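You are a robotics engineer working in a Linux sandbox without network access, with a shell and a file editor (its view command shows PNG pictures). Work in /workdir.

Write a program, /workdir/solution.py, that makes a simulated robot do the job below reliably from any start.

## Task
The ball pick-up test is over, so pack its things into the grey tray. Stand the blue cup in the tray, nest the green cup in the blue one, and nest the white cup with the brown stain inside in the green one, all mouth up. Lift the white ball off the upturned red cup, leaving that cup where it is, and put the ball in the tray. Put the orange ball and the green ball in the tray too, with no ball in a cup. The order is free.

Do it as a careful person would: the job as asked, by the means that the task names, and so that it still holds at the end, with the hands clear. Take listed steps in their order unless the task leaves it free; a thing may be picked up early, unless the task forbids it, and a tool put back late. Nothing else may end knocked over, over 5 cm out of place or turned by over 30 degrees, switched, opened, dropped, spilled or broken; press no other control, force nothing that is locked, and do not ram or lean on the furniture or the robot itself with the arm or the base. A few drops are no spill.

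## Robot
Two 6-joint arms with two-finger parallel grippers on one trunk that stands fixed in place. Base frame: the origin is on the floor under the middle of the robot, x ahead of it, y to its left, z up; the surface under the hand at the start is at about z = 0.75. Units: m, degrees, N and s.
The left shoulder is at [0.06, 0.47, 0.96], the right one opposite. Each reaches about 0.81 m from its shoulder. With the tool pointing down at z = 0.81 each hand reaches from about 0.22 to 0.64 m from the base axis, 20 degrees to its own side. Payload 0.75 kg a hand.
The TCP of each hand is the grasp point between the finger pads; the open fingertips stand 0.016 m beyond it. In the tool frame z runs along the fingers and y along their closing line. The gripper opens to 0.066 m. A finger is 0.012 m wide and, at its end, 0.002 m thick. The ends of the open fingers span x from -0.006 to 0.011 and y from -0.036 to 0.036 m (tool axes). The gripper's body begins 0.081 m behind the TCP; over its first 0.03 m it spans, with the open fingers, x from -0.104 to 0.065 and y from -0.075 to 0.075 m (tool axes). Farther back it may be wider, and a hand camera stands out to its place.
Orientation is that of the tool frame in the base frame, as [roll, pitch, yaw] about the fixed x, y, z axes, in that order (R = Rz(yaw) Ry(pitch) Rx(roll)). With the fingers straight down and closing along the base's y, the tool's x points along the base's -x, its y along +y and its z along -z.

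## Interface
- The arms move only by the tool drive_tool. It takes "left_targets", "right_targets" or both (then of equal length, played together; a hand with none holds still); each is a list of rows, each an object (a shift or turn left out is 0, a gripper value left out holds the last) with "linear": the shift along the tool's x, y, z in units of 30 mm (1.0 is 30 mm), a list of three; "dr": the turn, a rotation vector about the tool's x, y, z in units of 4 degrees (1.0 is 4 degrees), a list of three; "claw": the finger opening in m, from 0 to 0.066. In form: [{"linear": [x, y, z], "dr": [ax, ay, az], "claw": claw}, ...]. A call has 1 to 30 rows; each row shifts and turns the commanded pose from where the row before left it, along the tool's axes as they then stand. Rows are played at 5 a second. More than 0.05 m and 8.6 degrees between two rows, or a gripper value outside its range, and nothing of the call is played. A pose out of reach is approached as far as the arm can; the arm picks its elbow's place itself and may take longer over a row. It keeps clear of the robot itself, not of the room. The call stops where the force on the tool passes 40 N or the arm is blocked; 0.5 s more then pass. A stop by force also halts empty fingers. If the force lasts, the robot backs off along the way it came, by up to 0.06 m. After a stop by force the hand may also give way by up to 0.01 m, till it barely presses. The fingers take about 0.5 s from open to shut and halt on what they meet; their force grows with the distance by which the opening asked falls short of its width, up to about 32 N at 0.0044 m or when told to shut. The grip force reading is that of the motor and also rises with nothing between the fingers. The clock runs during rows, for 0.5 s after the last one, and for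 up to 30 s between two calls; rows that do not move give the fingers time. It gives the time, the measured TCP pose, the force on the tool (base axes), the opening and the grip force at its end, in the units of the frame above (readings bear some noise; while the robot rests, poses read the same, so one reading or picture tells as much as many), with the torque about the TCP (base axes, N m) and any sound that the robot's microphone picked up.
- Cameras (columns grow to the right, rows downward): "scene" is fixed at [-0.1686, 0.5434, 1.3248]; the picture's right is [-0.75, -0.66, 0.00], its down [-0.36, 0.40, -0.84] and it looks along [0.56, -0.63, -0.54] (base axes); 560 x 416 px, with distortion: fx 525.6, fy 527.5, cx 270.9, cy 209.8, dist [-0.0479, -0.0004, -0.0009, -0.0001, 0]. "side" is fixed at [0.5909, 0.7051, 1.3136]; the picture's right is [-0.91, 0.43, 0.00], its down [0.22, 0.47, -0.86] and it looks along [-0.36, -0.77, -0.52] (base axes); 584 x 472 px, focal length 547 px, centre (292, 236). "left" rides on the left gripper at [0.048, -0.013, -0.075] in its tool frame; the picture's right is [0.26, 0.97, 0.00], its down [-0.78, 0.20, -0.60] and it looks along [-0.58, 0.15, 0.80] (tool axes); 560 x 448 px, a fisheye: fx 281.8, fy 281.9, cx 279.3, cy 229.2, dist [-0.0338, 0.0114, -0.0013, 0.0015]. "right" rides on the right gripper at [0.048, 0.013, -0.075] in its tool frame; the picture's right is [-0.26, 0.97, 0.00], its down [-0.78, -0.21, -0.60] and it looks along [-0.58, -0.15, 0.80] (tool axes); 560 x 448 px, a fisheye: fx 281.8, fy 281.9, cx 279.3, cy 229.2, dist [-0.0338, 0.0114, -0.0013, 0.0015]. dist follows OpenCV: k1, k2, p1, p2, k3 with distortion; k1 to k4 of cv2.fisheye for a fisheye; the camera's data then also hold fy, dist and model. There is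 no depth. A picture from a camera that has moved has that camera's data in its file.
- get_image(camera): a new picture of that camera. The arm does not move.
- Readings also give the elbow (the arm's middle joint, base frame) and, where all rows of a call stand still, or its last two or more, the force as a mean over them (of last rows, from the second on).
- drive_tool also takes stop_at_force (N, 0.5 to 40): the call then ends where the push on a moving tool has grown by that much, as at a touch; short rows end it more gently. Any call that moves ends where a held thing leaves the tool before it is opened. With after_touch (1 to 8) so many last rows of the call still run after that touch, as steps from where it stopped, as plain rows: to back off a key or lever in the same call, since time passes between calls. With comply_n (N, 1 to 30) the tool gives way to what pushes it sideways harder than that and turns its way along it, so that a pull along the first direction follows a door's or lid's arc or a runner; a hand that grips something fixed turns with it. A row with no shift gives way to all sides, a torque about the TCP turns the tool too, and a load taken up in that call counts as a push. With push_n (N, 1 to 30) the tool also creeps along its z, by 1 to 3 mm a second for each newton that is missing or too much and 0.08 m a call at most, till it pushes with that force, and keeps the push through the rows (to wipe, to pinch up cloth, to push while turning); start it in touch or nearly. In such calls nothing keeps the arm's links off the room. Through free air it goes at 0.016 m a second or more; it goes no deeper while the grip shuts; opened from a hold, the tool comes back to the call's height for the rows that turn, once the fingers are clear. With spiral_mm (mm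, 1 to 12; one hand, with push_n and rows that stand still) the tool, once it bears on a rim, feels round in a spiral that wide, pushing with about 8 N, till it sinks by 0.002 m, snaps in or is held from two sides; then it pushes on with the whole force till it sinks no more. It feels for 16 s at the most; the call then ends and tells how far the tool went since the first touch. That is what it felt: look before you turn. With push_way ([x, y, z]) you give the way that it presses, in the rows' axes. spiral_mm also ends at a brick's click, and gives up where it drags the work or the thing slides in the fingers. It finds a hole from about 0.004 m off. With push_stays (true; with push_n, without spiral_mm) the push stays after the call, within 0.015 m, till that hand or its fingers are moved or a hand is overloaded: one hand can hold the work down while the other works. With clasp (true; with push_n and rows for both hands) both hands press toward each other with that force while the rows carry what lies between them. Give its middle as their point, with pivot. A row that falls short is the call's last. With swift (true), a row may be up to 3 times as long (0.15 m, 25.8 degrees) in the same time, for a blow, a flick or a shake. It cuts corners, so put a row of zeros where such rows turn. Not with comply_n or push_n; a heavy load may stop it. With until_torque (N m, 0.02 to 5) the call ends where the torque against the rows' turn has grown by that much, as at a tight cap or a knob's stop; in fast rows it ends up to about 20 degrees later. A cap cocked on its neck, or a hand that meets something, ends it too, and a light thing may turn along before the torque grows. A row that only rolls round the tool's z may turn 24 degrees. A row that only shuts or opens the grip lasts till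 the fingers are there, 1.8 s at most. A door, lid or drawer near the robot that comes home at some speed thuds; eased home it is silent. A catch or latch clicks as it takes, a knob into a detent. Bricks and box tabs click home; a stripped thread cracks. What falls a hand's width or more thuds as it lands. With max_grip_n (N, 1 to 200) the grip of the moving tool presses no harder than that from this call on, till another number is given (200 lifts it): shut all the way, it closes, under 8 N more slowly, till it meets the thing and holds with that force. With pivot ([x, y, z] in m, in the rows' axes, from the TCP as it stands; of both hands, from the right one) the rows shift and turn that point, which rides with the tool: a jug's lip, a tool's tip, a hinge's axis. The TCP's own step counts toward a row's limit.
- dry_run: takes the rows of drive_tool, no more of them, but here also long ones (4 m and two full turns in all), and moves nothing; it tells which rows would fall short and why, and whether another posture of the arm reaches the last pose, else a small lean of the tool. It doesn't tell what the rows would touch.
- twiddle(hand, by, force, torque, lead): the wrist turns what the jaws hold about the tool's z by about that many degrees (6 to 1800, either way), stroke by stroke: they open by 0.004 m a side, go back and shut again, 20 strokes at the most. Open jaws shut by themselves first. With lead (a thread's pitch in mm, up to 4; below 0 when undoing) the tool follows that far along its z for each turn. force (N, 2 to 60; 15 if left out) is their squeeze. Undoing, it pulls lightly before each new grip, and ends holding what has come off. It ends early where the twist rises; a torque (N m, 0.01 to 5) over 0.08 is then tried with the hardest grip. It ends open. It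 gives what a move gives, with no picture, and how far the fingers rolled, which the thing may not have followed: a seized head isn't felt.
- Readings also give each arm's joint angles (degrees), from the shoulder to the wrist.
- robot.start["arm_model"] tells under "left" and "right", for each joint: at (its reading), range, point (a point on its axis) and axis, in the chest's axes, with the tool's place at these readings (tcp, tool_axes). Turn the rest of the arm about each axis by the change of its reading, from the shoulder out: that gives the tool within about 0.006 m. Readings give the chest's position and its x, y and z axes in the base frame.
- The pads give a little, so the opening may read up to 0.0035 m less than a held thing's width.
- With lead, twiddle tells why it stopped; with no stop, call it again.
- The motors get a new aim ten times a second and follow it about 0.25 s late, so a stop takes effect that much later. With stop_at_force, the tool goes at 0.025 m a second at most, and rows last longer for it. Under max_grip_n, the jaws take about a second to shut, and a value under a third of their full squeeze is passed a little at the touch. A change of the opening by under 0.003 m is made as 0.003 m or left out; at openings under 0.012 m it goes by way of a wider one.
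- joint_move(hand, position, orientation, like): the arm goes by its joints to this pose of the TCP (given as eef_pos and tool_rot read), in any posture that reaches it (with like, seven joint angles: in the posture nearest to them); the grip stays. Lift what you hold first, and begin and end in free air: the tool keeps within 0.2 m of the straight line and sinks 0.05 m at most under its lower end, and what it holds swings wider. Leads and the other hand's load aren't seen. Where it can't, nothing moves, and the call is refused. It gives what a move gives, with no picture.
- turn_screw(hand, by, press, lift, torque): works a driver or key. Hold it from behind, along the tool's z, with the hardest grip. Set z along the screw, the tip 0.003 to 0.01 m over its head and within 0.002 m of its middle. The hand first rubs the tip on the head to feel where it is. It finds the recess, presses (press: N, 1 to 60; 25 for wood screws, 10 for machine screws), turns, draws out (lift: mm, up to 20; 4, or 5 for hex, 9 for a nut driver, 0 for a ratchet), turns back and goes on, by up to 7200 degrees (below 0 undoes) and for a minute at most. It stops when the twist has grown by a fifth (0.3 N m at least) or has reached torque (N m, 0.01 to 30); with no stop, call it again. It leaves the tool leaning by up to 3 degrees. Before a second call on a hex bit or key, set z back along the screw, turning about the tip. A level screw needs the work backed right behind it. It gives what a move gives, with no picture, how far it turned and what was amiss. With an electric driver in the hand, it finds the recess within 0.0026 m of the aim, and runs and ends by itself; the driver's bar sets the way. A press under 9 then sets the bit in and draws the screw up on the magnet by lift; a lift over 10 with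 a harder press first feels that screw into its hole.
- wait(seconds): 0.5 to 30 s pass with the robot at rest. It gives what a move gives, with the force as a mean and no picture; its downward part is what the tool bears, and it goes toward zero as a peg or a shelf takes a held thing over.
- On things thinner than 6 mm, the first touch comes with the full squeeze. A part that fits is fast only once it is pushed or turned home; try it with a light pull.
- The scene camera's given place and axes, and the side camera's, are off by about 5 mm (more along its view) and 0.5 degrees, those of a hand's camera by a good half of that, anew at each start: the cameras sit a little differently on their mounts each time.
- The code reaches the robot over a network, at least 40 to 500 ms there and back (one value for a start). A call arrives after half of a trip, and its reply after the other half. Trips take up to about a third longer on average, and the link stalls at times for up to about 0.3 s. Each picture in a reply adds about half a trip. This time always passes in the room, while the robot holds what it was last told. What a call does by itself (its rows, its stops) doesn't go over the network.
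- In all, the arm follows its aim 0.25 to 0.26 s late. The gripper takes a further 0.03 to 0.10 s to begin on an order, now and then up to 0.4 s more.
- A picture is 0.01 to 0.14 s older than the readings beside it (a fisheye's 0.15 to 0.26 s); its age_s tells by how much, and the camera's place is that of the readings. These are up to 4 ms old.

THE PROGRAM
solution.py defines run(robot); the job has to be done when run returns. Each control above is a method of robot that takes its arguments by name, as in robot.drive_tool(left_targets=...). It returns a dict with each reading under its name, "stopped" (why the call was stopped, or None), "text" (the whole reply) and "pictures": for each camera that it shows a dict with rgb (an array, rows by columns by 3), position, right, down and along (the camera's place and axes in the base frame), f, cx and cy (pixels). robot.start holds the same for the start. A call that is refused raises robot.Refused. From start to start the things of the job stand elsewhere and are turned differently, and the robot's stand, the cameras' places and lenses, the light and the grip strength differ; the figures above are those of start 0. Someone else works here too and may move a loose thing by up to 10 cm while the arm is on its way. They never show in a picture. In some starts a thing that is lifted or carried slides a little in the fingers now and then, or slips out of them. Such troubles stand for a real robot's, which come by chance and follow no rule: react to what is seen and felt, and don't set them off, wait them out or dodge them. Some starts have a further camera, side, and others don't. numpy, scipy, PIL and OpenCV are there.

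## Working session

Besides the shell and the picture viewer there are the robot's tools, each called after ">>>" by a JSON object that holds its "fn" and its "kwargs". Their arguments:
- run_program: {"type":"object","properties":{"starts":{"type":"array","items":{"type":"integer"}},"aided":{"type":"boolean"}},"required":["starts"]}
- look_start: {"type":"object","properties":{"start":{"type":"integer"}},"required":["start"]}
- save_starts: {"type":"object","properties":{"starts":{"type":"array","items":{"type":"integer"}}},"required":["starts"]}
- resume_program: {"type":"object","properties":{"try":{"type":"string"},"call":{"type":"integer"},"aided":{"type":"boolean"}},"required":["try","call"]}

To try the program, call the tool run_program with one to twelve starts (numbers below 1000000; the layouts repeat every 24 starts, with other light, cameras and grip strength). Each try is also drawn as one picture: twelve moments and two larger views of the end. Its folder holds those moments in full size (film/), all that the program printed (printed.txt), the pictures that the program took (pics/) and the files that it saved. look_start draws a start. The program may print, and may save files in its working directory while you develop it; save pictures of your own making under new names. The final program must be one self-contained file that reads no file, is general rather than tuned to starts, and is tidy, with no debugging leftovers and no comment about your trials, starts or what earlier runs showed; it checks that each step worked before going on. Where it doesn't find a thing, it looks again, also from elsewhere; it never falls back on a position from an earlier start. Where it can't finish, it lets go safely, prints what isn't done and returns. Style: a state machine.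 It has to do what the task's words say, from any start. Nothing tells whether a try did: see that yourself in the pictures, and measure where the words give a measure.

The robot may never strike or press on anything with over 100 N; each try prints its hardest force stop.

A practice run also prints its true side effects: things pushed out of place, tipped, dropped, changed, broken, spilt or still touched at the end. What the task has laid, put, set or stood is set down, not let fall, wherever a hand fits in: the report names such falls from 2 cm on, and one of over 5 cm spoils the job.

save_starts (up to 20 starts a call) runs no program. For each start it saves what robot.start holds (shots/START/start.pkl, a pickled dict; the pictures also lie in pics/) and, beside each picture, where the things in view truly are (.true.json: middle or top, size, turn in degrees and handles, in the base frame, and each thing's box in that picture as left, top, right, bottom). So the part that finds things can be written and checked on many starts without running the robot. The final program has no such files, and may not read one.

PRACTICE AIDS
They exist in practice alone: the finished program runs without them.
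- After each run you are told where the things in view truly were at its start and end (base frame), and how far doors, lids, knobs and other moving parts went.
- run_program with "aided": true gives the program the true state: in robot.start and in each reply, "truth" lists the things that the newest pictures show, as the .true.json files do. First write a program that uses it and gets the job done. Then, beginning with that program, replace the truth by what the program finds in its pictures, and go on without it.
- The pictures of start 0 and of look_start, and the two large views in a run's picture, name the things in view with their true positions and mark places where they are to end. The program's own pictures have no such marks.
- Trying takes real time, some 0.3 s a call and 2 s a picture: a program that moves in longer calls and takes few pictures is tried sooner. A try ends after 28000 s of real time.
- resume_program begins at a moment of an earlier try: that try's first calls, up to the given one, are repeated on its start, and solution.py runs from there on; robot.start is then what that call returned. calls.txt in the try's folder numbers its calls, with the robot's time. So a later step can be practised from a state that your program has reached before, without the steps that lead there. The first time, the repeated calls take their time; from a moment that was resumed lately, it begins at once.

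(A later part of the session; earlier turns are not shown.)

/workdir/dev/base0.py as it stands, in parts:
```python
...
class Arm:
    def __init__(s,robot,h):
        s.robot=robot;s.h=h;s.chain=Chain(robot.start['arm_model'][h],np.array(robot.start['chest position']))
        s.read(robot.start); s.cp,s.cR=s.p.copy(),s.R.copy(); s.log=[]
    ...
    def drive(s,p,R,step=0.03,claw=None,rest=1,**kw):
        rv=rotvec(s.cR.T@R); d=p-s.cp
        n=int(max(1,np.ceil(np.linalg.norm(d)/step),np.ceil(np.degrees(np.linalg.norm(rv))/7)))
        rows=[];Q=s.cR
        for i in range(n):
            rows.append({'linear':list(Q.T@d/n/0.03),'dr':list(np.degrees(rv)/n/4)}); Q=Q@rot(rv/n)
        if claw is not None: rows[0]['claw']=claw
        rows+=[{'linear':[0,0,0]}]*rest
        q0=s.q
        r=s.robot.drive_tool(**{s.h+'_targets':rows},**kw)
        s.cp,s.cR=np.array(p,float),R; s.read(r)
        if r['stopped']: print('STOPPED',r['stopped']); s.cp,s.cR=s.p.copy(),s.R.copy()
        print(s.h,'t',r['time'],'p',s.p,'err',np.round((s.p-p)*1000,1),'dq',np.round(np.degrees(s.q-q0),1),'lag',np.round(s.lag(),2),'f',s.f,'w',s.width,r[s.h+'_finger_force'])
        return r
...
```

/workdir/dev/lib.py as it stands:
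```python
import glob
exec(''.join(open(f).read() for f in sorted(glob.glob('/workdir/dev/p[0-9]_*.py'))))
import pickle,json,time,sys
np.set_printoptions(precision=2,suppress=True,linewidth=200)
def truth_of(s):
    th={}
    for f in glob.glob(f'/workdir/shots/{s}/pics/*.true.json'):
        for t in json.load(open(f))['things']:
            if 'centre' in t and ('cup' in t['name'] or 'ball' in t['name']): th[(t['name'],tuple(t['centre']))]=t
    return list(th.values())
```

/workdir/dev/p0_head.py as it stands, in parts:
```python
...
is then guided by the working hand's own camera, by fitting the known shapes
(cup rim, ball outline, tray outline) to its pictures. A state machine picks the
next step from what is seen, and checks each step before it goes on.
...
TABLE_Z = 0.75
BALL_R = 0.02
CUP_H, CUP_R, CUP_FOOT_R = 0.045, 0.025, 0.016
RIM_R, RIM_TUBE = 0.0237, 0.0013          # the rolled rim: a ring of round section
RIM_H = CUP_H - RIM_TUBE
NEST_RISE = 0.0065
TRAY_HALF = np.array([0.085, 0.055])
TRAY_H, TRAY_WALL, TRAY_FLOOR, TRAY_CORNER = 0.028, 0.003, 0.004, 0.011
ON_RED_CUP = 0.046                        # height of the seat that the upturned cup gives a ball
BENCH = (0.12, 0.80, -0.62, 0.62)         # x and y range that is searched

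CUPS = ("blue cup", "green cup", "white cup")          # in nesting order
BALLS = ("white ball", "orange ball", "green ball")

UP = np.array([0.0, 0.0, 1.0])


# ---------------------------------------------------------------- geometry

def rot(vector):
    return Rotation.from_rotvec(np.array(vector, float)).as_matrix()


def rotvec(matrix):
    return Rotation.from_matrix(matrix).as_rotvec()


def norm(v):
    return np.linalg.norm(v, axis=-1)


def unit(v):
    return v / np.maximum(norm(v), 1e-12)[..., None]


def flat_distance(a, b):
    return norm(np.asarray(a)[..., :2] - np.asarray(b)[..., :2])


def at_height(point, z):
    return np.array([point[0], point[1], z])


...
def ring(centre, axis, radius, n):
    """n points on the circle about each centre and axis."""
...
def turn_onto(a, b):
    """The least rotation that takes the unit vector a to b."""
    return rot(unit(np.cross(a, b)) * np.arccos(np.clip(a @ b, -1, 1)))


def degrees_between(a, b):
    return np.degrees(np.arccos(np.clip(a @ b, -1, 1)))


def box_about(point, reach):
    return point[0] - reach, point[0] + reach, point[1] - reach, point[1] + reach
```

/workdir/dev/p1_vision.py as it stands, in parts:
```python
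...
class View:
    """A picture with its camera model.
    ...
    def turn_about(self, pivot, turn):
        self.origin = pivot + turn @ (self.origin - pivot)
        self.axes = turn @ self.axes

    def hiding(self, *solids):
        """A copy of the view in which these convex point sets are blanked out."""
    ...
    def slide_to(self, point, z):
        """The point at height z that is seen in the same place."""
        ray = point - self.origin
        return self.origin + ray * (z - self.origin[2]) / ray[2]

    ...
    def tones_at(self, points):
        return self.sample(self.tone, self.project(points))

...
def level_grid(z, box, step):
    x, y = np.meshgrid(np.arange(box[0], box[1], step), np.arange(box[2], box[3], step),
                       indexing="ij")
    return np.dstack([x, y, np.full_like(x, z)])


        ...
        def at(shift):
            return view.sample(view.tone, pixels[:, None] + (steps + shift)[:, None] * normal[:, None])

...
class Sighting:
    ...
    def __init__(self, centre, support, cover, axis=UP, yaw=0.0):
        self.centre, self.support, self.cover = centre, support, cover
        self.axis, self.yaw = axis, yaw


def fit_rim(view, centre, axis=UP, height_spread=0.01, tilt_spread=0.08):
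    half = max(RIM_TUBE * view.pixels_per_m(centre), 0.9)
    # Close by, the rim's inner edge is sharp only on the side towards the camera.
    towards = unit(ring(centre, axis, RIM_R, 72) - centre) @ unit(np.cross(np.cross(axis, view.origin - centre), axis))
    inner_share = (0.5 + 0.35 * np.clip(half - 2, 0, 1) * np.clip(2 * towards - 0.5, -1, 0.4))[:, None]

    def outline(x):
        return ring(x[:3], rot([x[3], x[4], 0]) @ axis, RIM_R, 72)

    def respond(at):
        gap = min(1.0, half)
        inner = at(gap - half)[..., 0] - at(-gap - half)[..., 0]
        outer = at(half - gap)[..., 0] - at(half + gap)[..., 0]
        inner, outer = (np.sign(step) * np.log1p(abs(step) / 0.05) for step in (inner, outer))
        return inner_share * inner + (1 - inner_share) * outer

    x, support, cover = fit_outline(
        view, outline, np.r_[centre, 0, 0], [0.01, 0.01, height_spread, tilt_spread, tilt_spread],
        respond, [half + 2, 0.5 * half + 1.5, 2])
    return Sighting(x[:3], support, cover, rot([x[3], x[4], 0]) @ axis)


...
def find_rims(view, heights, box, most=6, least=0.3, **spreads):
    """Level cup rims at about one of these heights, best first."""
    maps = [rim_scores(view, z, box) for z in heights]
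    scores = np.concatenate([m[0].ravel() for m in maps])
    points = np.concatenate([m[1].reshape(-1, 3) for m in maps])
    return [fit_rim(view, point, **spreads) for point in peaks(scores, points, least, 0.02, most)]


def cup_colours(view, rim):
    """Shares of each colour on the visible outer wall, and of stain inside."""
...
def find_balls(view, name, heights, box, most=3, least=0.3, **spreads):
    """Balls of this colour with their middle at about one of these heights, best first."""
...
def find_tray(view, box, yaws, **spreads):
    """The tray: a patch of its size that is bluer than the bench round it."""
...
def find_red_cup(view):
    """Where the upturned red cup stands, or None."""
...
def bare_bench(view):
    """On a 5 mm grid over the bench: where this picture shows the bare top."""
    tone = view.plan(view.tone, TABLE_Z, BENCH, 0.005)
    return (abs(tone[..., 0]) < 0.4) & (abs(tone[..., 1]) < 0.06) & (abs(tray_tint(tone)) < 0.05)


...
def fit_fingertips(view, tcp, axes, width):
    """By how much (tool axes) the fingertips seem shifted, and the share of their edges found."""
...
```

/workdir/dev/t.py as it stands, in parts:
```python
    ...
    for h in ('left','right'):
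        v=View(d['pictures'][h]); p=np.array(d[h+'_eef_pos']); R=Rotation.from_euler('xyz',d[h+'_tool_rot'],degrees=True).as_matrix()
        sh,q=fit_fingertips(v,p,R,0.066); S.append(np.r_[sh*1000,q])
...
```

```bash
cd /workdir && cat > dev/p2_arm.py <<'E'

# -------------------------------------------------------------------- arms
# A pose is [x, y, z, yaw, lean]: the fingers point down, tipped by `lean`
# towards the heading `yaw`, and close level and across that heading.

OPEN = 0.066
FINGERTIP = 0.016


def tool_axes(pose):
    yaw, lean = pose[..., 3], pose[..., 4:5]
    ahead = np.stack([np.cos(yaw), np.sin(yaw), 0 * yaw], -1)
    along = np.sin(lean) * ahead - np.cos(lean) * UP
    across = np.cross(UP, ahead)
    return np.stack([np.cross(across, along), across, along], -1)


def placed(points, pose):
    """Points of the tool frame, in the base frame."""
    return pose[..., None, :3] + points @ np.swapaxes(tool_axes(pose), -1, -2)


def raised(pose, up, back=0.0):
    return pose + [-back * np.cos(pose[3]), -back * np.sin(pose[3]), up, 0, 0]


def at_level(pose, z):
    return raised(pose, z - pose[2])


def sample_path(waypoints, step):
    path = [waypoints[0]]
    for waypoint in waypoints[1:]:
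        change = waypoint - path[-1]
        count = max(norm(change[:3]) / step, np.degrees(norm(change[3:])) / 5, 1)
        path.extend(np.linspace(path[-1], waypoint, int(np.ceil(count)) + 1)[1:])
    return np.array(path)


def finger(side, width, swell=0.0):
    """Points on the edges of one wedge-shaped finger, in the tool frame."""
    return np.array([[0.003 + edge * (0.005 + back / 4 + swell), side * (width / 2 + out), FINGERTIP + swell - back]
                     for back in (0, 0.01, 0.02, 0.032, 0.047, 0.07, 0.097) for edge in (-1, 1)
                     for out in (-swell, min(0.002 + back / 2, 0.042) + swell)])


def hand_points(width):
    """Points on the fingers, the gripper's body and the camera, in the tool frame."""
    body = [[x, y, -0.081] for x in (-0.104, -0.07, 0.065) for y in (-0.03, 0, 0.03)]
    camera = [[x, y, -0.065] for x in (0.035, 0.062) for y in (-0.025, 0, 0.025)]
    return np.vstack([finger(-1, width), finger(1, width), body, camera])


class Stopped(Exception):
    """A move ended early: the hand met something or lost what it held."""


class Arm:
    """One arm with its hand and hand camera."""

    def __init__(self, robot, hand):
        self.robot, self.hand = robot, hand
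        model, chest = robot.start["arm_model"][hand], np.array(robot.start["chest position"])
        self.shoulder, elbow, wrist = (np.array(model["point"]) + chest)[[1, 3, 5]]
        self.upper_arm, self.forearm = norm(elbow - self.shoulder), norm(wrist - elbow)
        self.wrist_to_tcp = norm(chest + model["tcp"] - wrist)
        self.side = np.sign(self.shoulder[1])
        self.tilt = np.zeros(3)             # from the hand as read to the true one, in the arm's plane
        self.shoulder_way = 0               # the way in which the shoulder last turned
        self.read(robot.start)
        self.aim_axes = self.read_axes
        self.bench_tone = None
        self.camera_shift, self.shift_quality = np.zeros(3), 0.0
        self.view_of(robot.start["pictures"][hand])

    # ---- geometry

    def read(self, reply):
        self.position = np.array(reply[self.hand + "_eef_pos"])
        self.read_axes = Rotation.from_euler("xyz", reply[self.hand + "_tool_rot"], degrees=True).as_matrix()
        self.width = reply[self.hand + "_width"]

    def heading(self, point):
        return np.arctan2(point[..., 1] - self.shoulder[1], point[..., 0] - self.shoulder[0])

    def tilt_at(self, point):
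        return rot(rot(self.heading(point)[..., None] * UP) @ self.tilt)

    @property
    def axes(self):
        return self.tilt_at(self.position) @ self.read_axes

    @property
    def pose(self):
        heading, across, along = self.heading(self.position), self.axes[:, 1], self.axes[:, 2]
        yaw = heading + (np.arctan2(-across[0], across[1]) - heading + np.pi) % (2 * np.pi) - np.pi
        return np.r_[self.position, yaw, np.arctan2(along @ np.cross(across, UP), -along[2])]

    def axes_as_read(self, poses):
        return np.swapaxes(self.tilt_at(poses), -1, -2) @ tool_axes(poses)

    def posture(self, position, axes):
        """The line from shoulder to wrist, the upper arm's angle from upright, and the wrist's bend."""
        along = axes[..., 2]
        span = position - self.wrist_to_tcp * along - self.shoulder
        rise = np.arctan2(span[..., 2], norm(span[..., :2]))
        fold = np.arccos(np.minimum(norm(span) / (self.upper_arm + self.forearm), 1))
        tool_rise = np.arctan2(along[..., 2], np.sum(along * unit(span * [1, 1, 0]), -1))
        return span, np.pi / 2 - rise - fold, rise - fold - tool_rise

    def strain(self, poses):
        """How awkward each pose is for this arm; infinite where it is out of reach."""
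        span, shoulder_angle, bend = self.posture(poses[..., :3], self.axes_as_read(poses))
        stretch = norm(span) / (self.upper_arm + self.forearm)
        cost = (np.degrees(poses[..., 4]) / 30) ** 2 + 0.15 * (poses[..., 3] - self.heading(poses)) ** 2
        cost = cost + 0.5 * (np.maximum(stretch - 0.9, 0) / 0.05) ** 2
        within = (stretch < 0.95) & (norm(span[..., :2]) > 0.15)
        within &= (shoulder_angle < np.radians(79)) & (bend > np.radians(15)) & (bend < np.radians(120))
        return np.where(within, cost, np.inf)

    # ---- motion

    def send(self, rows, **options):
        reply = self.robot.drive_tool(**{self.hand + "_targets": rows}, **options)
        self.read(reply)
        if reply["stopped"]:
            self.aim_axes, self.shoulder_way = self.read_axes, 0
            raise Stopped(reply["stopped"])

    def aims(self, path):
        """What to command so that the hand follows the path in spite of the shoulder's friction."""
        axes = self.axes_as_read(path)
        astray = rotvec(self.read_axes @ axes[0].T)
        axes = rot(np.linspace(1, 0, len(path))[:, None] * astray) @ axes
        spans, angles, _ = self.posture(path[:, :3], axes)

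        def aim(i):
            reach = (norm(spans[i, :2]) + flat_distance(path[i], self.shoulder)) / 2
            lead = {1: 0.65, 0: 0.0, -1: -0.6 - 4.6 * (reach - 0.27)}[self.shoulder_way]
            turn = rot(np.radians(lead) * unit(np.cross(UP, spans[i])))
            return self.shoulder + turn @ (path[i, :3] - self.shoulder), turn @ axes[i]

        aims, farthest = [aim(0)], angles[0]
        for i in range(1, len(path)):
            change = angles[i] - farthest
            if change * self.shoulder_way > 0:
                farthest = angles[i]
            elif abs(change) > np.radians(0.12):
                self.shoulder_way, farthest = int(np.sign(change)), angles[i]
                aims.append(aim(i - 1))
            aims.append(aim(i))
        return aims

    def move(self, *waypoints, step=0.03):
        aims = self.aims(sample_path([self.pose, *waypoints], step))
        rows = []
        for (position, axes), (next_position, next_axes) in zip(aims, aims[1:]):
            turn = next_axes @ axes.T
            rows.append({"linear": ((next_position - position) @ self.aim_axes / 0.03).tolist(),
                         "dr": (np.degrees(rotvec(turn)) @ self.aim_axes / 4).tolist()})
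            self.aim_axes = turn @ self.aim_axes
        rows.append({"linear": [0, 0, 0]})
        for first in range(0, len(rows), 30):
            self.send(rows[first:first + 30])

    def reach(self, pose, within=0.002, step=0.01):
        """Go to the pose, and make up for what the soft joints fall short by."""
        for _ in range(3):
            self.move(pose, step=step)
            if norm((self.position - pose[:3]) * [1, 1, 0.7]) < within:
                break

    def rise_to(self, z):
        if self.position[2] < z - 0.005:
            self.reach(at_level(self.pose, z), within=0.01, step=0.015)

    def set_opening(self, width):
        self.send([{"claw": width}, {"linear": [0, 0, 0]}])

    def shut(self, force):
        self.send([{"claw": 0.0}, {"linear": [0, 0, 0]}], max_grip_n=force)

    # ---- sight

    def view_of(self, picture):
        view = View(picture, self.bench_tone)
        self.bench_tone = view.bench_tone
        if self.shift_quality < 0.8 and self.width > OPEN - 0.003:
            shift, quality = fit_fingertips(view, self.position, self.read_axes, self.width)
            if quality > self.shift_quality:
                self.camera_shift, self.shift_quality = shift, quality
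        view.origin = view.origin - self.read_axes @ self.camera_shift
        view.turn_about(self.position, self.tilt_at(self.position))
        return view.hiding(*(self.position + finger(side, self.width, 0.001) @ self.axes.T for side in (-1, 1)))

    def look(self):
        return self.view_of(self.robot.get_image(camera=self.hand)["pictures"][self.hand])

    def level(self, view, upright):
        """Learn the hand's true tilt from a direction in the view that should be straight up."""
        before = self.tilt_at(self.position)
        self.tilt = self.tilt + 0.8 * rotvec(turn_onto(upright, UP)) @ rot(self.heading(self.position) * UP)
        self.tilt *= min(1.0, np.radians(7) / max(norm(self.tilt), 1e-9))
        view.turn_about(self.position, self.tilt_at(self.position) @ before.T)
E
cat > dev/p3_bench.py <<'E'

# --------------------------------------------------------------------- map

def thing_points(name, centre, axis=UP, swell=0.0):
    """Points on the outside of a cup (given by its rim) or a ball."""
    if name in BALLS:
        heights = (BALL_R + swell) * np.linspace(-0.98, 0.98, 7)
        radii = np.sqrt((BALL_R + swell) ** 2 - heights ** 2)
    else:
        heights = np.array([RIM_TUBE + swell, -RIM_TUBE - swell, -RIM_H / 2, -RIM_H - swell])
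        radii = np.array([CUP_R, CUP_R, (CUP_R + CUP_FOOT_R) / 2, CUP_FOOT_R]) + swell
    return ring(centre + heights[:, None] * axis, np.tile(axis, (len(heights), 1)), radii, 16).reshape(-1, 3)


def leeway(view):
    """The heights to try about a thing's own, and how far a fit may stray, for this camera."""
    if view.fisheye:
        return np.array([-0.007, 0.0, 0.007]), {"height_spread": 0.01}, {"tilt_spread": 0.08}
    return np.zeros(1), {"height_spread": 1e-4}, {"tilt_spread": 1e-3}


class Bench:
    """What is known of the things on the bench."""

    def __init__(self):
        self.at = {}            # cups by the middle of their top, balls by their middle
        self.tray = None
        self.stack = []         # the cups that stand nested in the tray; the top one is in `at`
        self.cells = level_grid(TABLE_Z, BENCH, 0.005)
        self.cluttered = np.ones(self.cells.shape[:2], bool)

    # ---- the tray

    def in_tray_frame(self, points):
        return (points - self.tray.centre) @ rot(self.tray.yaw * UP)

    def on_tray_floor(self, spots, height):
        """Points of the tray's own x and y, this high above its floor."""
        spots = np.asarray(spots)
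        return spots @ rot(self.tray.yaw * UP)[:, :2].T + at_height(self.tray.centre, TABLE_Z + TRAY_FLOOR + height)

    def outside_tray(self, points):
        """Level distance from the tray's outer wall; below zero within it."""
        beyond = abs(self.in_tray_frame(points)[..., :2]) - (TRAY_HALF - TRAY_CORNER)
        return norm(np.maximum(beyond, 0)) + np.minimum(beyond.max(-1), 0) - TRAY_CORNER

    def in_tray(self, name):
        return self.tray is not None and name in self.at and self.outside_tray(self.at[name]) < 0

    def is_packed(self, name):
        if name in CUPS:
            return name in self.stack
        return self.in_tray(name) and self.at[name][2] < TABLE_Z + TRAY_FLOOR + BALL_R + 0.012

    def stack_height(self):
        return TABLE_Z + TRAY_FLOOR + RIM_H + NEST_RISE * (len(self.stack) - 1)

    def put_tray(self, tray):
        """Take the tray's new place; what is in it goes along."""
        if self.tray is not None:
            tray.yaw = self.tray.yaw + (tray.yaw - self.tray.yaw + np.pi / 2) % np.pi - np.pi / 2
        contents = {name: self.in_tray_frame(self.at[name]) for name in self.at if self.in_tray(name)}
        self.tray = tray
        for name, spot in contents.items():
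            self.at[name] = at_height(self.on_tray_floor(spot[:2], 0), self.at[name][2])

    # ---- finding things in a picture

    def spot_tray(self, view, box):
        _, height, tilt = leeway(view)
        searches = [(box, np.arange(0, 180, 6))]
        if self.tray is not None:
            searches.insert(0, (box_about(self.tray.centre, 0.03), np.degrees(self.tray.yaw) + np.arange(-9, 10, 3)))
        for where, yaws in searches:
            tray = find_tray(view, where, np.radians(yaws), height_spread=height["height_spread"] / 3, **tilt)
            if tray is not None and tray.support > 0.55 and tray.cover > 0.3:
                return tray
        return None

    def name_cup(self, view, rim):
        """Which cup this is, and whether its looks tell so (else only its place does)."""
        shares = cup_colours(view, rim)
        if self.stack:
            top = self.stack[-1]
            if shares.get("blue cup", 0) > 0.25 or (top in self.at and flat_distance(
                    view.slide_to(rim.centre, self.stack_height()), self.at[top]) < 0.025):
                return top, True
        for name in ("blue cup", "green cup"):
            if shares.get(name, 0) > 0.25:
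                return name, True
        if shares.get("stain", 0) > 0.15:
            return "white cup", True
        for name in CUPS:
            if name in self.at and flat_distance(rim.centre, self.at[name]) < 0.03:
                return name, False
        return "white cup" if shares.get("white cup", 0) > 0.5 else None, False

    def spot_cups(self, view, box):
        offsets, height, tilt = leeway(view)
        heights = TABLE_Z + RIM_H + offsets
        if self.stack and view.fisheye:
            heights = np.arange(heights[0], self.stack_height() + 0.01, 0.007)
        cups = {}
        for rim in find_rims(view, heights, box, **height, **tilt):
            if rim.support > 0.85 and rim.cover > 0.4 and degrees_between(rim.axis, UP) < 15:
                name, rim.named_by_looks = self.name_cup(view, rim)
                if name in self.stack and not view.fisheye:
                    rim.centre = view.slide_to(rim.centre, self.stack_height())
                if name and (name not in cups or rim.named_by_looks > cups[name].named_by_looks):
                    cups[name] = rim
        return cups

    def spot_ball(self, view, name, box):
        offsets, height, _ = leeway(view)
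        searches = [(TABLE_Z + BALL_R + TRAY_FLOOR / 2, box)]
        if name == "white ball":
            # From afar it is too like the bench, so there it is only sought on the red cup.
            searches = searches if view.fisheye else []
            if "red cup" in self.at:
                searches.insert(0, (TABLE_Z + ON_RED_CUP + BALL_R,
                                    box_about(self.at["red cup"], 0.05 if view.fisheye else 0.02)))
        for z, where in searches:
            balls = [ball for ball in find_balls(view, name, z + offsets, where, **height)
                     if ball.support > 0.85 and ball.cover > 0.45 and abs(ball.centre[2] - z) < 0.018]
            if balls:
                return balls[0]
        return None

    def observe(self, view, box, without=None):
        """Enter what the picture shows within the box, and return those sightings."""
        seen = {}
        tray = self.spot_tray(view, box)
        if tray is not None:
            self.put_tray(tray)
            seen["tray"] = tray
        red_cup = None if view.fisheye else find_red_cup(view)
        if red_cup is not None:
            self.at["red cup"] = red_cup + CUP_H * UP
        things = {name: cup for name, cup in self.spot_cups(view, box).items() if name != without}
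        beside_cups = view.hiding(*(thing_points(name, cup.centre) for name, cup in things.items()))
        for name in BALLS:
            ball = None if name == without else self.spot_ball(beside_cups, name, box)
            if ball is not None:
                things[name] = ball
        for name, thing in things.items():
            for other in CUPS:
                if name in CUPS and other in self.at and flat_distance(self.at[other], thing.centre) < 0.02:
                    del self.at[other]
            self.at[name] = thing.centre
        if "white ball" in things and self.at["white ball"][2] > TABLE_Z + ON_RED_CUP:
            self.at["red cup"] = self.at["white ball"] - BALL_R * UP
        self.note_clutter(view, box)
        return {**seen, **things}

    def note_clutter(self, view, box):
        """Enter where the bench is taken up by things that are not part of the job."""
        known = view.hiding(*(thing_points(name, centre, swell=0.005) for name, centre in self.at.items()))
        bare, shown = bare_bench(known), np.isfinite(known.tones_at(self.cells)[..., 0])
        if view.fisheye:
            near = shown & (flat_distance(self.cells, [np.mean(box[:2]), np.mean(box[2:])]) < 0.12)
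            self.cluttered[near] = ~bare[near]
        else:
            self.cluttered &= ~bare
        for name, centre in self.at.items():
            self.cluttered[flat_distance(self.cells, centre) < 0.028] = False

    # ---- room to move

    def from_clutter(self, points):
        free = cv2.medianBlur((~self.cluttered).astype(np.uint8), 3)
        distance = 0.005 * cv2.distanceTransform(free, cv2.DIST_L2, 3)
        cell = np.rint((points[..., :2] - self.cells[0, 0, :2]) / 0.005).astype(int)
        cell = np.clip(cell, 0, np.array(free.shape) - 1)
        return distance[cell[..., 0], cell[..., 1]] - 0.005

    def gaps(self, points, without=()):
        """For each set of points: its distance from what it must not touch, and from what it had better not."""

        def gap(beside, top, rounding):
            above = points[..., 2] - top
            return (np.hypot(np.maximum(beside + rounding, 0), np.maximum(above + rounding, 0)) - rounding).min(-1)

        firm = [gap(points[..., 0] - STAND_FRONT, STAND_TOP, 0.005)]
        soft = [gap(BACK_ROW - points[..., 0], BACK_ROW_TOP, 0.005)]
        clutter = self.from_clutter(points)
        if self.tray is not None:
            outside = self.outside_tray(points)
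            firm.append(gap(abs(outside + TRAY_WALL / 2) - TRAY_WALL / 2, TABLE_Z + TRAY_H, TRAY_WALL / 2))
            clutter = np.where(outside < 0.015, 1.0, clutter)
        soft.append(gap(clutter, TABLE_Z + CLUTTER_H, 0.005))
        for name, centre in self.at.items():
            if name in without:
                continue
            if name in BALLS:
                ball = gap(flat_distance(points, centre) - BALL_R, centre[2] + BALL_R, BALL_R)
                (soft if self.is_packed(name) else firm).append(ball)
            else:
                firm.append(gap(flat_distance(points, centre) - CUP_R, centre[2] + RIM_TUBE, 0.003))
        return np.array(firm), np.array(soft)

    def crowding(self, points, without=(), radius=0.0):
        """A cost for how near each set of points comes to things; infinite where it hits one."""
        firm, soft = (gaps - radius for gaps in self.gaps(points, without))
        cost = 5 * np.sum(np.maximum(1 - firm / 0.016, 0) ** 2, 0) + 1.5 * np.sum(np.maximum(1 - soft / 0.01, 0) ** 2, 0)
        return np.where(firm.min(0) > 0.001, cost, np.inf)
E
cat > dev/p4_plan.py <<'E'

# ---------------------------------------------------------------- planning

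TURNS = np.radians(np.arange(-90, 91, 15))
LEANS = np.radians(np.arange(0, 51, 5))
CUP_LEANS = LEANS[:7]
RELAY_COST = 5.0
RELEASE_WIDTH = 0.05


def grip_point(name):
    """Where the middle of a ball, or of a cup's rim, is to lie in the tool frame."""
    return np.array([0.003, 0.0, 0.007 if name in BALLS else 0.003])


def leans_for(name):
    return LEANS if name in BALLS else CUP_LEANS


def best_poses(bench, arm, spots, spot_costs, hold, leans, width, without):
    """For each lean, the cheapest pose that has the tool's point `hold` at one of the spots, and its cost."""
    lean, spot, turn = np.indices((len(leans), len(spots), len(TURNS))).reshape(3, len(leans), -1)
    poses = np.dstack([spots[spot], arm.heading(spots)[spot] + TURNS[turn], leans[lean]])
    poses[..., :3] -= tool_axes(poses) @ hold
    costs = spot_costs[spot] + arm.strain(poses.reshape(-1, 5)).reshape(spot.shape)
    for row, cost in zip(poses, costs):
        possible = np.isfinite(cost)
        if possible.any():
            cost[possible] += bench.crowding(placed(hand_points(width), row[possible]), without)
    best = np.arange(len(leans)), np.argmin(costs, 1)
    return poses[best], costs[best]


def ease_of_reach(arm, spots):
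    """The least strain with which the arm comes to each spot."""
    poses = np.array([np.c_[spots, arm.heading(spots), np.full(len(spots), lean)] for lean in LEANS])
    return arm.strain(poses.reshape(-1, 5)).reshape(len(LEANS), -1).min(0)


def destinations(bench, name, other_arm, relay):
    """The spots where the thing may be let go (as `Bench.at` gives places), and a cost for each."""
    if relay:
        spots = level_grid(TABLE_Z + (BALL_R if name in BALLS else RIM_H), (0.24, 0.5, -0.16, 0.17), 0.02).reshape(-1, 3)
        spots = spots[(bench.from_clutter(spots) > 0.025) & (bench.outside_tray(spots) > 0.05)]
        return spots, 2 * ease_of_reach(other_arm, spots) + bench.crowding(spots[:, None], [name], 0.04)
    if name in BALLS:
        room = TRAY_HALF - TRAY_WALL - BALL_R - 0.005
        grid = np.stack(np.meshgrid(*(np.linspace(-half, half, n) for half, n in zip(room, (15, 7)))), -1)
        spots = bench.on_tray_floor(grid.reshape(-1, 2), BALL_R)
        # Far from the cups and the middle, which leaves room for the next ball.
        costs = bench.crowding(spots[:, None], [name], BALL_R - 0.006) - 10 * flat_distance(spots, bench.tray.centre)
        for other, centre in bench.at.items():
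            if other != name and bench.in_tray(other):
                apart = flat_distance(spots, centre)
                costs += np.where(apart < 0.042, 20, 0) - (10 * apart if other in CUPS else 0)
        return spots, costs - costs.min()
    if bench.stack:
        return bench.at[bench.stack[-1]][None] + NEST_RELEASE * UP, np.zeros(1)
    # Near a corner or an end, with the rest of the tray easy for the other arm to reach.
    corners = (TRAY_HALF - TRAY_WALL - 0.032) * np.array([(x, y) for x in (-1, 1) for y in (-1, 0, 1)])
    spots = bench.on_tray_floor(corners, RIM_H)
    costs = 0.3 * np.minimum(ease_of_reach(other_arm, bench.on_tray_floor(-corners, BALL_R)), 4) + 0.5 * (corners[:, 1] == 0)
    return spots, costs + bench.crowding(spots[:, None] - BALL_R * UP, [name], BALL_R - 0.004)


def plan_release(bench, arm, other_arm, name, relay, hold, leans):
    spots, costs = destinations(bench, name, other_arm, relay)
    if not np.isfinite(costs).any():
        return np.zeros((len(leans), 5)), np.full(len(leans), np.inf)
    width, without = (RELEASE_WIDTH, [name]) if name in BALLS else (OPEN, [name] + bench.stack)
    return best_poses(bench, arm, spots, costs, hold, leans, width, without)


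def plan_transfer(bench, arms, name):
    """The arm and the pose that take the thing, and whether it only passes it on to the other arm."""
    hold, leans = grip_point(name), leans_for(name)
    best_cost, best = np.inf, None
    for relay in (False, True):
        for arm, other_arm in (arms, arms[::-1]):
            poses, costs = best_poses(bench, arm, bench.at[name][None], np.zeros(1), hold, leans, OPEN, [name])
            if costs.min() + RELAY_COST * relay >= best_cost:
                continue
            release_costs = plan_release(bench, arm, other_arm, name, relay, hold, leans)[1]
            # A cup is let go with the lean that it was taken with, so that it stays upright.
            costs = costs + (release_costs.min() if name in BALLS else release_costs) + RELAY_COST * relay
            if costs.min() < best_cost:
                best_cost, best = costs.min(), (arm, poses[np.argmin(costs)], relay)
    return best


def plan_carry(bench, arm, name, hold, goal):
    """Level waypoints to above the goal: low, clear of things, and not over a cup's mouth."""
    start = arm.pose
    below = (BALL_R if name in BALLS else RIM_H) - (tool_axes(goal) @ hold)[2]
    mouths = [centre for cup, centre in bench.at.items()
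              if cup in CUPS and cup != name and flat_distance(centre, goal) > 0.02]
    aside = np.r_[np.cross(UP, unit((goal - start)[:3] * [1, 1, 0])), 0, 0]
    best_cost, best = np.inf, None
    for detour in (0, -0.04, 0.04, -0.08, 0.08, -0.12, 0.12):
        for z in np.arange(max(CARRY_Z + below, goal[2] + LAST_DESCENT + 0.015), TRAVEL_Z + 0.05, 0.01):
            waypoints = [at_level(pose, z) for pose in (start, (start + goal) / 2 + detour * aside, goal)]
            path = sample_path(waypoints, 0.015)
            points = np.hstack([placed(hand_points(arm.width), path),
                                thing_points(name, np.zeros(3)) + placed(hold[None], path)])
            if bench.gaps(points, [name])[0].min() > 0.016:
                break
        cost = abs(detour) + 4 * z + 0.1 * np.sum(np.isinf(arm.strain(path)))
        cost += sum(np.sum(np.maximum(0.06 - flat_distance(path, mouth), 0)) for mouth in mouths)
        if cost < best_cost:
            best_cost, best = cost, waypoints
    return best
E
python3 - <<'E'
s=open('/workdir/dev/p0_head.py').read()
s=s.replace('''BENCH = (0.12, 0.80, -0.62, 0.62)         # x and y range that is searched
''','''BENCH = (0.12, 0.80, -0.62, 0.62)         # x and y range that is searched
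STAND_FRONT, STAND_TOP = 0.165, 0.81      # the plate that the robot's arms stand on
BACK_ROW, BACK_ROW_TOP = 0.73, 0.89       # the back of the bench, where tall things stand
CLUTTER_H = 0.025                         # taken as the height of other things on the bench

# Heights of the moves (m).
TRAVEL_Z = 0.90                           # of the empty hand
CARRY_Z = 0.812                           # of a carried thing's underside, at least
LAST_DESCENT = 0.036                      # from the last look to where a thing is let go
NEST_RELEASE = 0.016                      # of a cup's rim above that of the cup it is let go in
''')
open('/workdir/dev/p0_head.py','w').write(s)
s=open('/workdir/dev/p1_vision.py').read()
s=s.replace('''        self.axis, self.yaw = axis, yaw
''','''        self.axis, self.yaw = axis, yaw
        self.named_by_looks = True
''')
open('/workdir/dev/p1_vision.py','w').write(s)
E
cat > dev/t_plan.py <<'E'
exec(open('dev/lib.py').read())
class R: pass
starts=[int(a) for a in sys.argv[1:]] or range(24)
for s in starts:
    r=R(); r.start=pickle.load(open(f'shots/{s}/start.pkl','rb'))
    arms=[Arm(r,'left'),Arm(r,'right')]; b=Bench(); t0=time.time()
    for c in ('side','scene'): b.observe(View(r.start['pictures'][c]),BENCH)
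    miss=[n for n in CUPS+BALLS if n not in b.at]
    print('start',s,'missing',miss,'tray',None if b.tray is None else np.r_[b.tray.centre[:2],np.degrees(b.tray.yaw)],'%.1fs'%(time.time()-t0))
    if b.tray is None: continue
    todo=[n for n in CUPS+BALLS if n in b.at]
    while todo:
        n=todo[0]; t0=time.time()
        p=plan_transfer(b,arms,n)
        if p is None: print('   NO PLAN',n); todo.pop(0); continue
        arm,pose,relay=p; other=arms[arm is arms[0]]
        leans=LEANS if n in BALLS else pose[4:5]
        g,c=plan_release(b,arm,other,n,relay,grip_point(n),leans); i=np.argmin(c); g=g[i]
        arm.position=pose[:3]; arm.read_axes=tool_axes(pose); arm.width=.045
        w=plan_carry(b,arm,n,grip_point(n),g)
        f1=b.gaps(placed(hand_points(OPEN),pose),[n]); f2=b.gaps(placed(hand_points(RELEASE_WIDTH if n in BALLS else OPEN),g),[n]+(b.stack if n in CUPS else []))
        spot=placed(grip_point(n)[None],g)[0]
        print('   %-11s %-5s %s pick turn %4.0f lean %2.0f gap %3.0f/%3.0f | put turn %4.0f lean %2.0f gap %3.0f/%3.0f cost %.1f at %s z %.3f det %.2f %.1fs'%(n,arm.hand,'RELAY' if relay else '     ',np.degrees(pose[3]-arm.heading(pose)),np.degrees(pose[4]),f1[0].min()*1e3,f1[1].min()*1e3,np.degrees(g[3]-arm.heading(g)),np.degrees(g[4]),f2[0].min()*1e3,f2[1].min()*1e3,c[i],np.round(b.in_tray_frame(spot)[:2]*1000),w[0][2],norm((w[1]-(w[0]+w[2])/2)[:2]),time.time()-t0))
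        b.at[n]=spot
        if not relay:
            todo.pop(0)
            if n in CUPS:
                if b.stack: del b.at[b.stack[-1]]
                b.stack.append(n); b.at[n]=at_height(spot,b.stack_height())
E
python3 dev/t_plan.py 0 9 12 17 18 23
```

```text
< truncated: earlier output is in /tmp/bash_jobs.1000/21f3c0ffb08b/stdout >
 turn   15 lean  0 gap  20/ 19 | put turn    0 lean  0 gap  22/ 17 cost 0.3 at [142.  56.] z 0.839 det 0.00 1.0s
   orange ball left  RELAY pick turn   15 lean  0 gap  20/ 19 | put turn    0 lean  0 gap  22/ 17 cost 0.3 at [142.  56.] z 0.839 det 0.00 1.0s
   orange ball left  RELAY pick turn   15 lean  0 gap  20/ 19 | put turn    0 lean  0 gap  22/ 17 cost 0.3 at [142.  56.] z 0.839 det 0.00 1.0s
   orange ball left  RELAY pick turn   15 lean  0 gap  20/ 19 | put turn    0 lean  0 gap  22/ 17 cost 0.3 at [142.  56.] z 0.839 det 0.00 1.1s
   orange ball left  RELAY pick turn   15 lean  0 gap  20/ 19 | put turn    0 lean  0 gap  22/ 17 cost 0.3 at [142.  56.] z 0.839 det 0.00 1.0s
   orange ball left  RELAY pick turn   15 lean  0 gap  20/ 19 | put turn    0 lean  0 gap  22/ 17 cost 0.3 at [142.  56.] z 0.839 det 0.00 1.0s
   orange ball left  RELAY pick turn   15 lean  0 gap  20/ 19 | put turn    0 lean  0 gap  22/ 17 cost 0.3 at [142.  56.] z 0.839 det 0.00 1.0s
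   orange ball left  RELAY pick turn   15 lean  0 gap  20/ 19 | put turn    0 lean  0 gap  22/ 17 cost 0.3 at [142.  56.] z 0.839 det 0.00 1.0s
   orange ball left  RELAY pick turn   15 lean  0 gap  20/ 19 | put turn    0 lean  0 gap  22/ 17 cost 0.3 at [142.  56.] z 0.839 det 0.00 1.0s
   orange ball left  RELAY pick turn   15 lean  0 gap  20/ 19 | put turn    0 lean  0 gap  22/ 17 cost 0.3 at [142.  56.] z 0.839 det 0.00 1.0s
   orange ball left  RELAY pick turn   15 lean  0 gap  20/ 19 | put turn    0 lean  0 gap  22/ 17 cost 0.3 at [142.  56.] z 0.839 det 0.00 1.0s
   orange ball left  RELAY pick turn   15 lean  0 gap  20/ 19 | put turn    0 lean  0 gap  22/ 17 cost 0.3 at [142.  56.] z 0.839 det 0.00 1.0s
   orange ball left  RELAY pick turn   15 lean  0 gap  20/ 19 | put turn    0 lean  0 gap  22/ 17 cost 0.3 at [142.  56.] z 0.839 det 0.00 1.0s
   orange ball left  RELAY pick turn   15 lean  0 gap  20/ 19 | put turn    0 lean  0 gap  22/ 17 cost 0.3 at [142.  56.] z 0.839 det 0.00 1.0s
   orange ball left  RELAY pick turn   15 lean  0 gap  20/ 19 | put turn    0 lean  0 gap  22/ 17 cost 0.3 at [142.  56.] z 0.839 det 0.00 1.0s
   orange ball left  RELAY pick turn   15 lean  0 gap  20/ 19 | put turn    0 lean  0 gap  22/ 17 cost 0.3 at [142.  56.] z 0.839 det 0.00 1.0s
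   orange ball left  RELAY pick turn   15 lean  0 gap  20/ 19 | put turn    0 lean  0 gap  22/ 17 cost 0.3 at [142.  56.] z 0.839 det 0.00 1.0s
   orange ball left  RELAY pick turn   15 lean  0 gap  20/ 19 | put turn    0 lean  0 gap  22/ 17 cost 0.3 at [142.  56.] z 0.839 det 0.00 1.0s
   orange ball left  RELAY pick turn   15 lean  0 gap  20/ 19 | put turn    0 lean  0 gap  22/ 17 cost 0.3 at [142.  56.] z 0.839 det 0.00 1.0s
   orange ball left  RELAY pick turn   15 lean  0 gap  20/ 19 | put turn    0 lean  0 gap  22/ 17 cost 0.3 at [142.  56.] z 0.839 det 0.00 1.0s
   orange ball left  RELAY pick turn   15 lean  0 gap  20/ 19 | put turn    0 lean  0 gap  22/ 17 cost 0.3 at [142.  56.] z 0.839 det 0.00 1.0s
   orange ball left  RELAY pick turn   15 lean  0 gap  20/ 19 | put turn    0 lean  0 gap  22/ 17 cost 0.3 at [142.  56.] z 0.839 det 0.00 1.0s
   orange ball left  RELAY pick turn   15 lean  0 gap  20/ 19 | put turn    0 lean  0 gap  22/ 17 cost 0.3 at [142.  56.] z 0.839 det 0.00 1.0s
   orange ball left  RELAY pick turn   15 lean  0 gap  20/ 19 | put turn    0 lean  0 gap  22/ 17 cost 0.3 at [142.  56.] z 0.839 det 0.00 1.0s
   orange ball left  RELAY pick turn   15 lean  0 gap  20/ 19 | put turn    0 lean  0 gap  22/ 17 cost 0.3 at [142.  56.] z 0.839 det 0.00 1.0s
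   orange ball left  RELAY pick turn   15 lean  0 gap  20/ 19 | put turn    0 lean  0 gap  22/ 17 cost 0.3 at [142.  56.] z 0.839 det 0.00 1.1s
   orange ball left  RELAY pick turn   15 lean  0 gap  20/ 19 | put turn    0 lean  0 gap  22/ 17 cost 0.3 at [142.  56.] z 0.839 det 0.00 1.0s
   orange ball left  RELAY pick turn   15 lean  0 gap  20/ 19 | put turn    0 lean  0 gap  22/ 17 cost 0.3 at [142.  56.] z 0.839 det 0.00 1.0s
Still running in the background as job /tmp/bash_jobs.1000/21f3c0ffb08b (pid 1797).
```

```bash
kill -- -$(cat /tmp/bash_jobs.1000/21f3c0ffb08b/pid); head -40 /tmp/bash_jobs.1000/21f3c0ffb08b/stdout | cut -c1-170
```

```text
start 0 missing [] tray [  0.33  -0.04 106.27] 3.5s
   blue cup    left        pick turn    0 lean  0 gap  38/ 17 | put turn    0 lean  0 gap  19/ 80 cost 0.5 at [50. -0.] z 0.859 det 0.04 0.1s
   green cup   left        pick turn    0 lean  0 gap  72/ 13 | put turn    0 lean  0 gap  29/ 96 cost 0.0 at [50. -0.] z 0.868 det 0.04 0.1s
   white cup   left        pick turn   -0 lean  0 gap  79/ 23 | put turn    0 lean  0 gap  34/103 cost 0.0 at [50. -0.] z 0.874 det 0.00 0.1s
   white ball  left        pick turn   -0 lean 30 gap  13/ 31 | put turn  -15 lean 15 gap  15/ 77 cost 0.8 at [-33.  -0.] z 0.850 det 0.00 0.4s
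   orange ball right RELAY pick turn   30 lean 15 gap  57/  9 | put turn    0 lean 10 gap  19/ 14 cost 0.2 at [142.  56.] z 0.849 det 0.04 0.9s
   orange ball left  RELAY pick turn   15 lean  0 gap  20/ 19 | put turn    0 lean  0 gap  22/ 17 cost 0.3 at [142.  56.] z 0.839 det 0.00 1.6s
   orange ball left  RELAY pick turn   15 lean  0 gap  20/ 19 | put turn    0 lean  0 gap  22/ 17 cost 0.3 at [142.  56.] z 0.839 det 0.00 1.5s
   orange ball left  RELAY pick turn   15 lean  0 gap  20/ 19 | put turn    0 lean  0 gap  22/ 17 cost 0.3 at [142.  56.] z 0.839 det 0.00 1.4s
   orange ball left  RELAY pick turn   15 lean  0 gap  20/ 19 | put turn    0 lean  0 gap  22/ 17 cost 0.3 at [142.  56.] z 0.839 det 0.00 1.1s
   orange ball left  RELAY pick turn   15 lean  0 gap  20/ 19 | put turn    0 lean  0 gap  22/ 17 cost 0.3 at [142.  56.] z 0.839 det 0.00 1.1s
   orange ball left  RELAY pick turn   15 lean  0 gap  20/ 19 | put turn    0 lean  0 gap  22/ 17 cost 0.3 at [142.  56.] z 0.839 det 0.00 1.0s
   orange ball left  RELAY pick turn   15 lean  0 gap  20/ 19 | put turn    0 lean  0 gap  22/ 17 cost 0.3 at [142.  56.] z 0.839 det 0.00 1.1s
   orange ball left  RELAY pick turn   15 lean  0 gap  20/ 19 | put turn    0 lean  0 gap  22/ 17 cost 0.3 at [142.  56.] z 0.839 det 0.00 1.1s
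   orange ball left  RELAY pick turn   15 lean  0 gap  20/ 19 | put turn    0 lean  0 gap  22/ 17 cost 0.3 at [142.  56.] z 0.839 det 0.00 1.0s
   orange ball left  RELAY pick turn   15 lean  0 gap  20/ 19 | put turn    0 lean  0 gap  22/ 17 cost 0.3 at [142.  56.] z 0.839 det 0.00 1.2s
   orange ball left  RELAY pick turn   15 lean  0 gap  20/ 19 | put turn    0 lean  0 gap  22/ 17 cost 0.3 at [142.  56.] z 0.839 det 0.00 1.5s
   orange ball left  RELAY pick turn   15 lean  0 gap  20/ 19 | put turn    0 lean  0 gap  22/ 17 cost 0.3 at [142.  56.] z 0.839 det 0.00 1.1s
   orange ball left  RELAY pick turn   15 lean  0 gap  20/ 19 | put turn    0 lean  0 gap  22/ 17 cost 0.3 at [142.  56.] z 0.839 det 0.00 1.0s
   orange ball left  RELAY pick turn   15 lean  0 gap  20/ 19 | put turn    0 lean  0 gap  22/ 17 cost 0.3 at [142.  56.] z 0.839 det 0.00 1.0s
   orange ball left  RELAY pick turn   15 lean  0 gap  20/ 19 | put turn    0 lean  0 gap  22/ 17 cost 0.3 at [142.  56.] z 0.839 det 0.00 1.0s
   orange ball left  RELAY pick turn   15 lean  0 gap  20/ 19 | put turn    0 lean  0 gap  22/ 17 cost 0.3 at [142.  56.] z 0.839 det 0.00 1.2s
   orange ball left  RELAY pick turn   15 lean  0 gap  20/ 19 | put turn    0 lean  0 gap  22/ 17 cost 0.3 at [142.  56.] z 0.839 det 0.00 1.3s
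   orange ball left  RELAY pick turn   15 lean  0 gap  20/ 19 | put turn    0 lean  0 gap  22/ 17 cost 0.3 at [142.  56.] z 0.839 det 0.00 1.3s
   orange ball left  RELAY pick turn   15 lean  0 gap  20/ 19 | put turn    0 lean  0 gap  22/ 17 cost 0.3 at [142.  56.] z 0.839 det 0.00 1.1s
   orange ball left  RELAY pick turn   15 lean  0 gap  20/ 19 | put turn    0 lean  0 gap  22/ 17 cost 0.3 at [142.  56.] z 0.839 det 0.00 1.0s
   orange ball left  RELAY pick turn   15 lean  0 gap  20/ 19 | put turn    0 lean  0 gap  22/ 17 cost 0.3 at [142.  56.] z 0.839 det 0.00 1.0s
   orange ball left  RELAY pick turn   15 lean  0 gap  20/ 19 | put turn    0 lean  0 gap  22/ 17 cost 0.3 at [142.  56.] z 0.839 det 0.00 1.0s
   orange ball left  RELAY pick turn   15 lean  0 gap  20/ 19 | put turn    0 lean  0 gap  22/ 17 cost 0.3 at [142.  56.] z 0.839 det 0.00 1.0s
   orange ball left  RELAY pick turn   15 lean  0 gap  20/ 19 | put turn    0 lean  0 gap  22/ 17 cost 0.3 at [142.  56.] z 0.839 det 0.00 1.1s
   orange ball left  RELAY pick turn   15 lean  0 gap  20/ 19 | put turn    0 lean  0 gap  22/ 17 cost 0.3 at [142.  56.] z 0.839 det 0.00 1.0s
   orange ball left  RELAY pick turn   15 lean  0 gap  20/ 19 | put turn    0 lean  0 gap  22/ 17 cost 0.3 at [142.  56.] z 0.839 det 0.00 1.0s
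   orange ball left  RELAY pick turn   15 lean  0 gap  20/ 19 | put turn    0 lean  0 gap  22/ 17 cost 0.3 at [142.  56.] z 0.839 det 0.00 1.0s
   orange ball left  RELAY pick turn   15 lean  0 gap  20/ 19 | put turn    0 lean  0 gap  22/ 17 cost 0.3 at [142.  56.] z 0.839 det 0.00 1.3s
   orange ball left  RELAY pick turn   15 lean  0 gap  20/ 19 | put turn    0 lean  0 gap  22/ 17 cost 0.3 at [142.  56.] z 0.839 det 0.00 1.1s
   orange ball left  RELAY pick turn   15 lean  0 gap  20/ 19 | put turn    0 lean  0 gap  22/ 17 cost 0.3 at [142.  56.] z 0.839 det 0.00 1.2s
   orange ball left  RELAY pick turn   15 lean  0 gap  20/ 19 | put turn    0 lean  0 gap  22/ 17 cost 0.3 at [142.  56.] z 0.839 det 0.00 1.2s
   orange ball left  RELAY pick turn   15 lean  0 gap  20/ 19 | put turn    0 lean  0 gap  22/ 17 cost 0.3 at [142.  56.] z 0.839 det 0.00 1.5s
   orange ball left  RELAY pick turn   15 lean  0 gap  20/ 19 | put turn    0 lean  0 gap  22/ 17 cost 0.3 at [142.  56.] z 0.839 det 0.00 1.0s
   orange ball left  RELAY pick turn   15 lean  0 gap  20/ 19 | put turn    0 lean  0 gap  22/ 17 cost 0.3 at [142.  56.] z 0.839 det 0.00 1.0s
```

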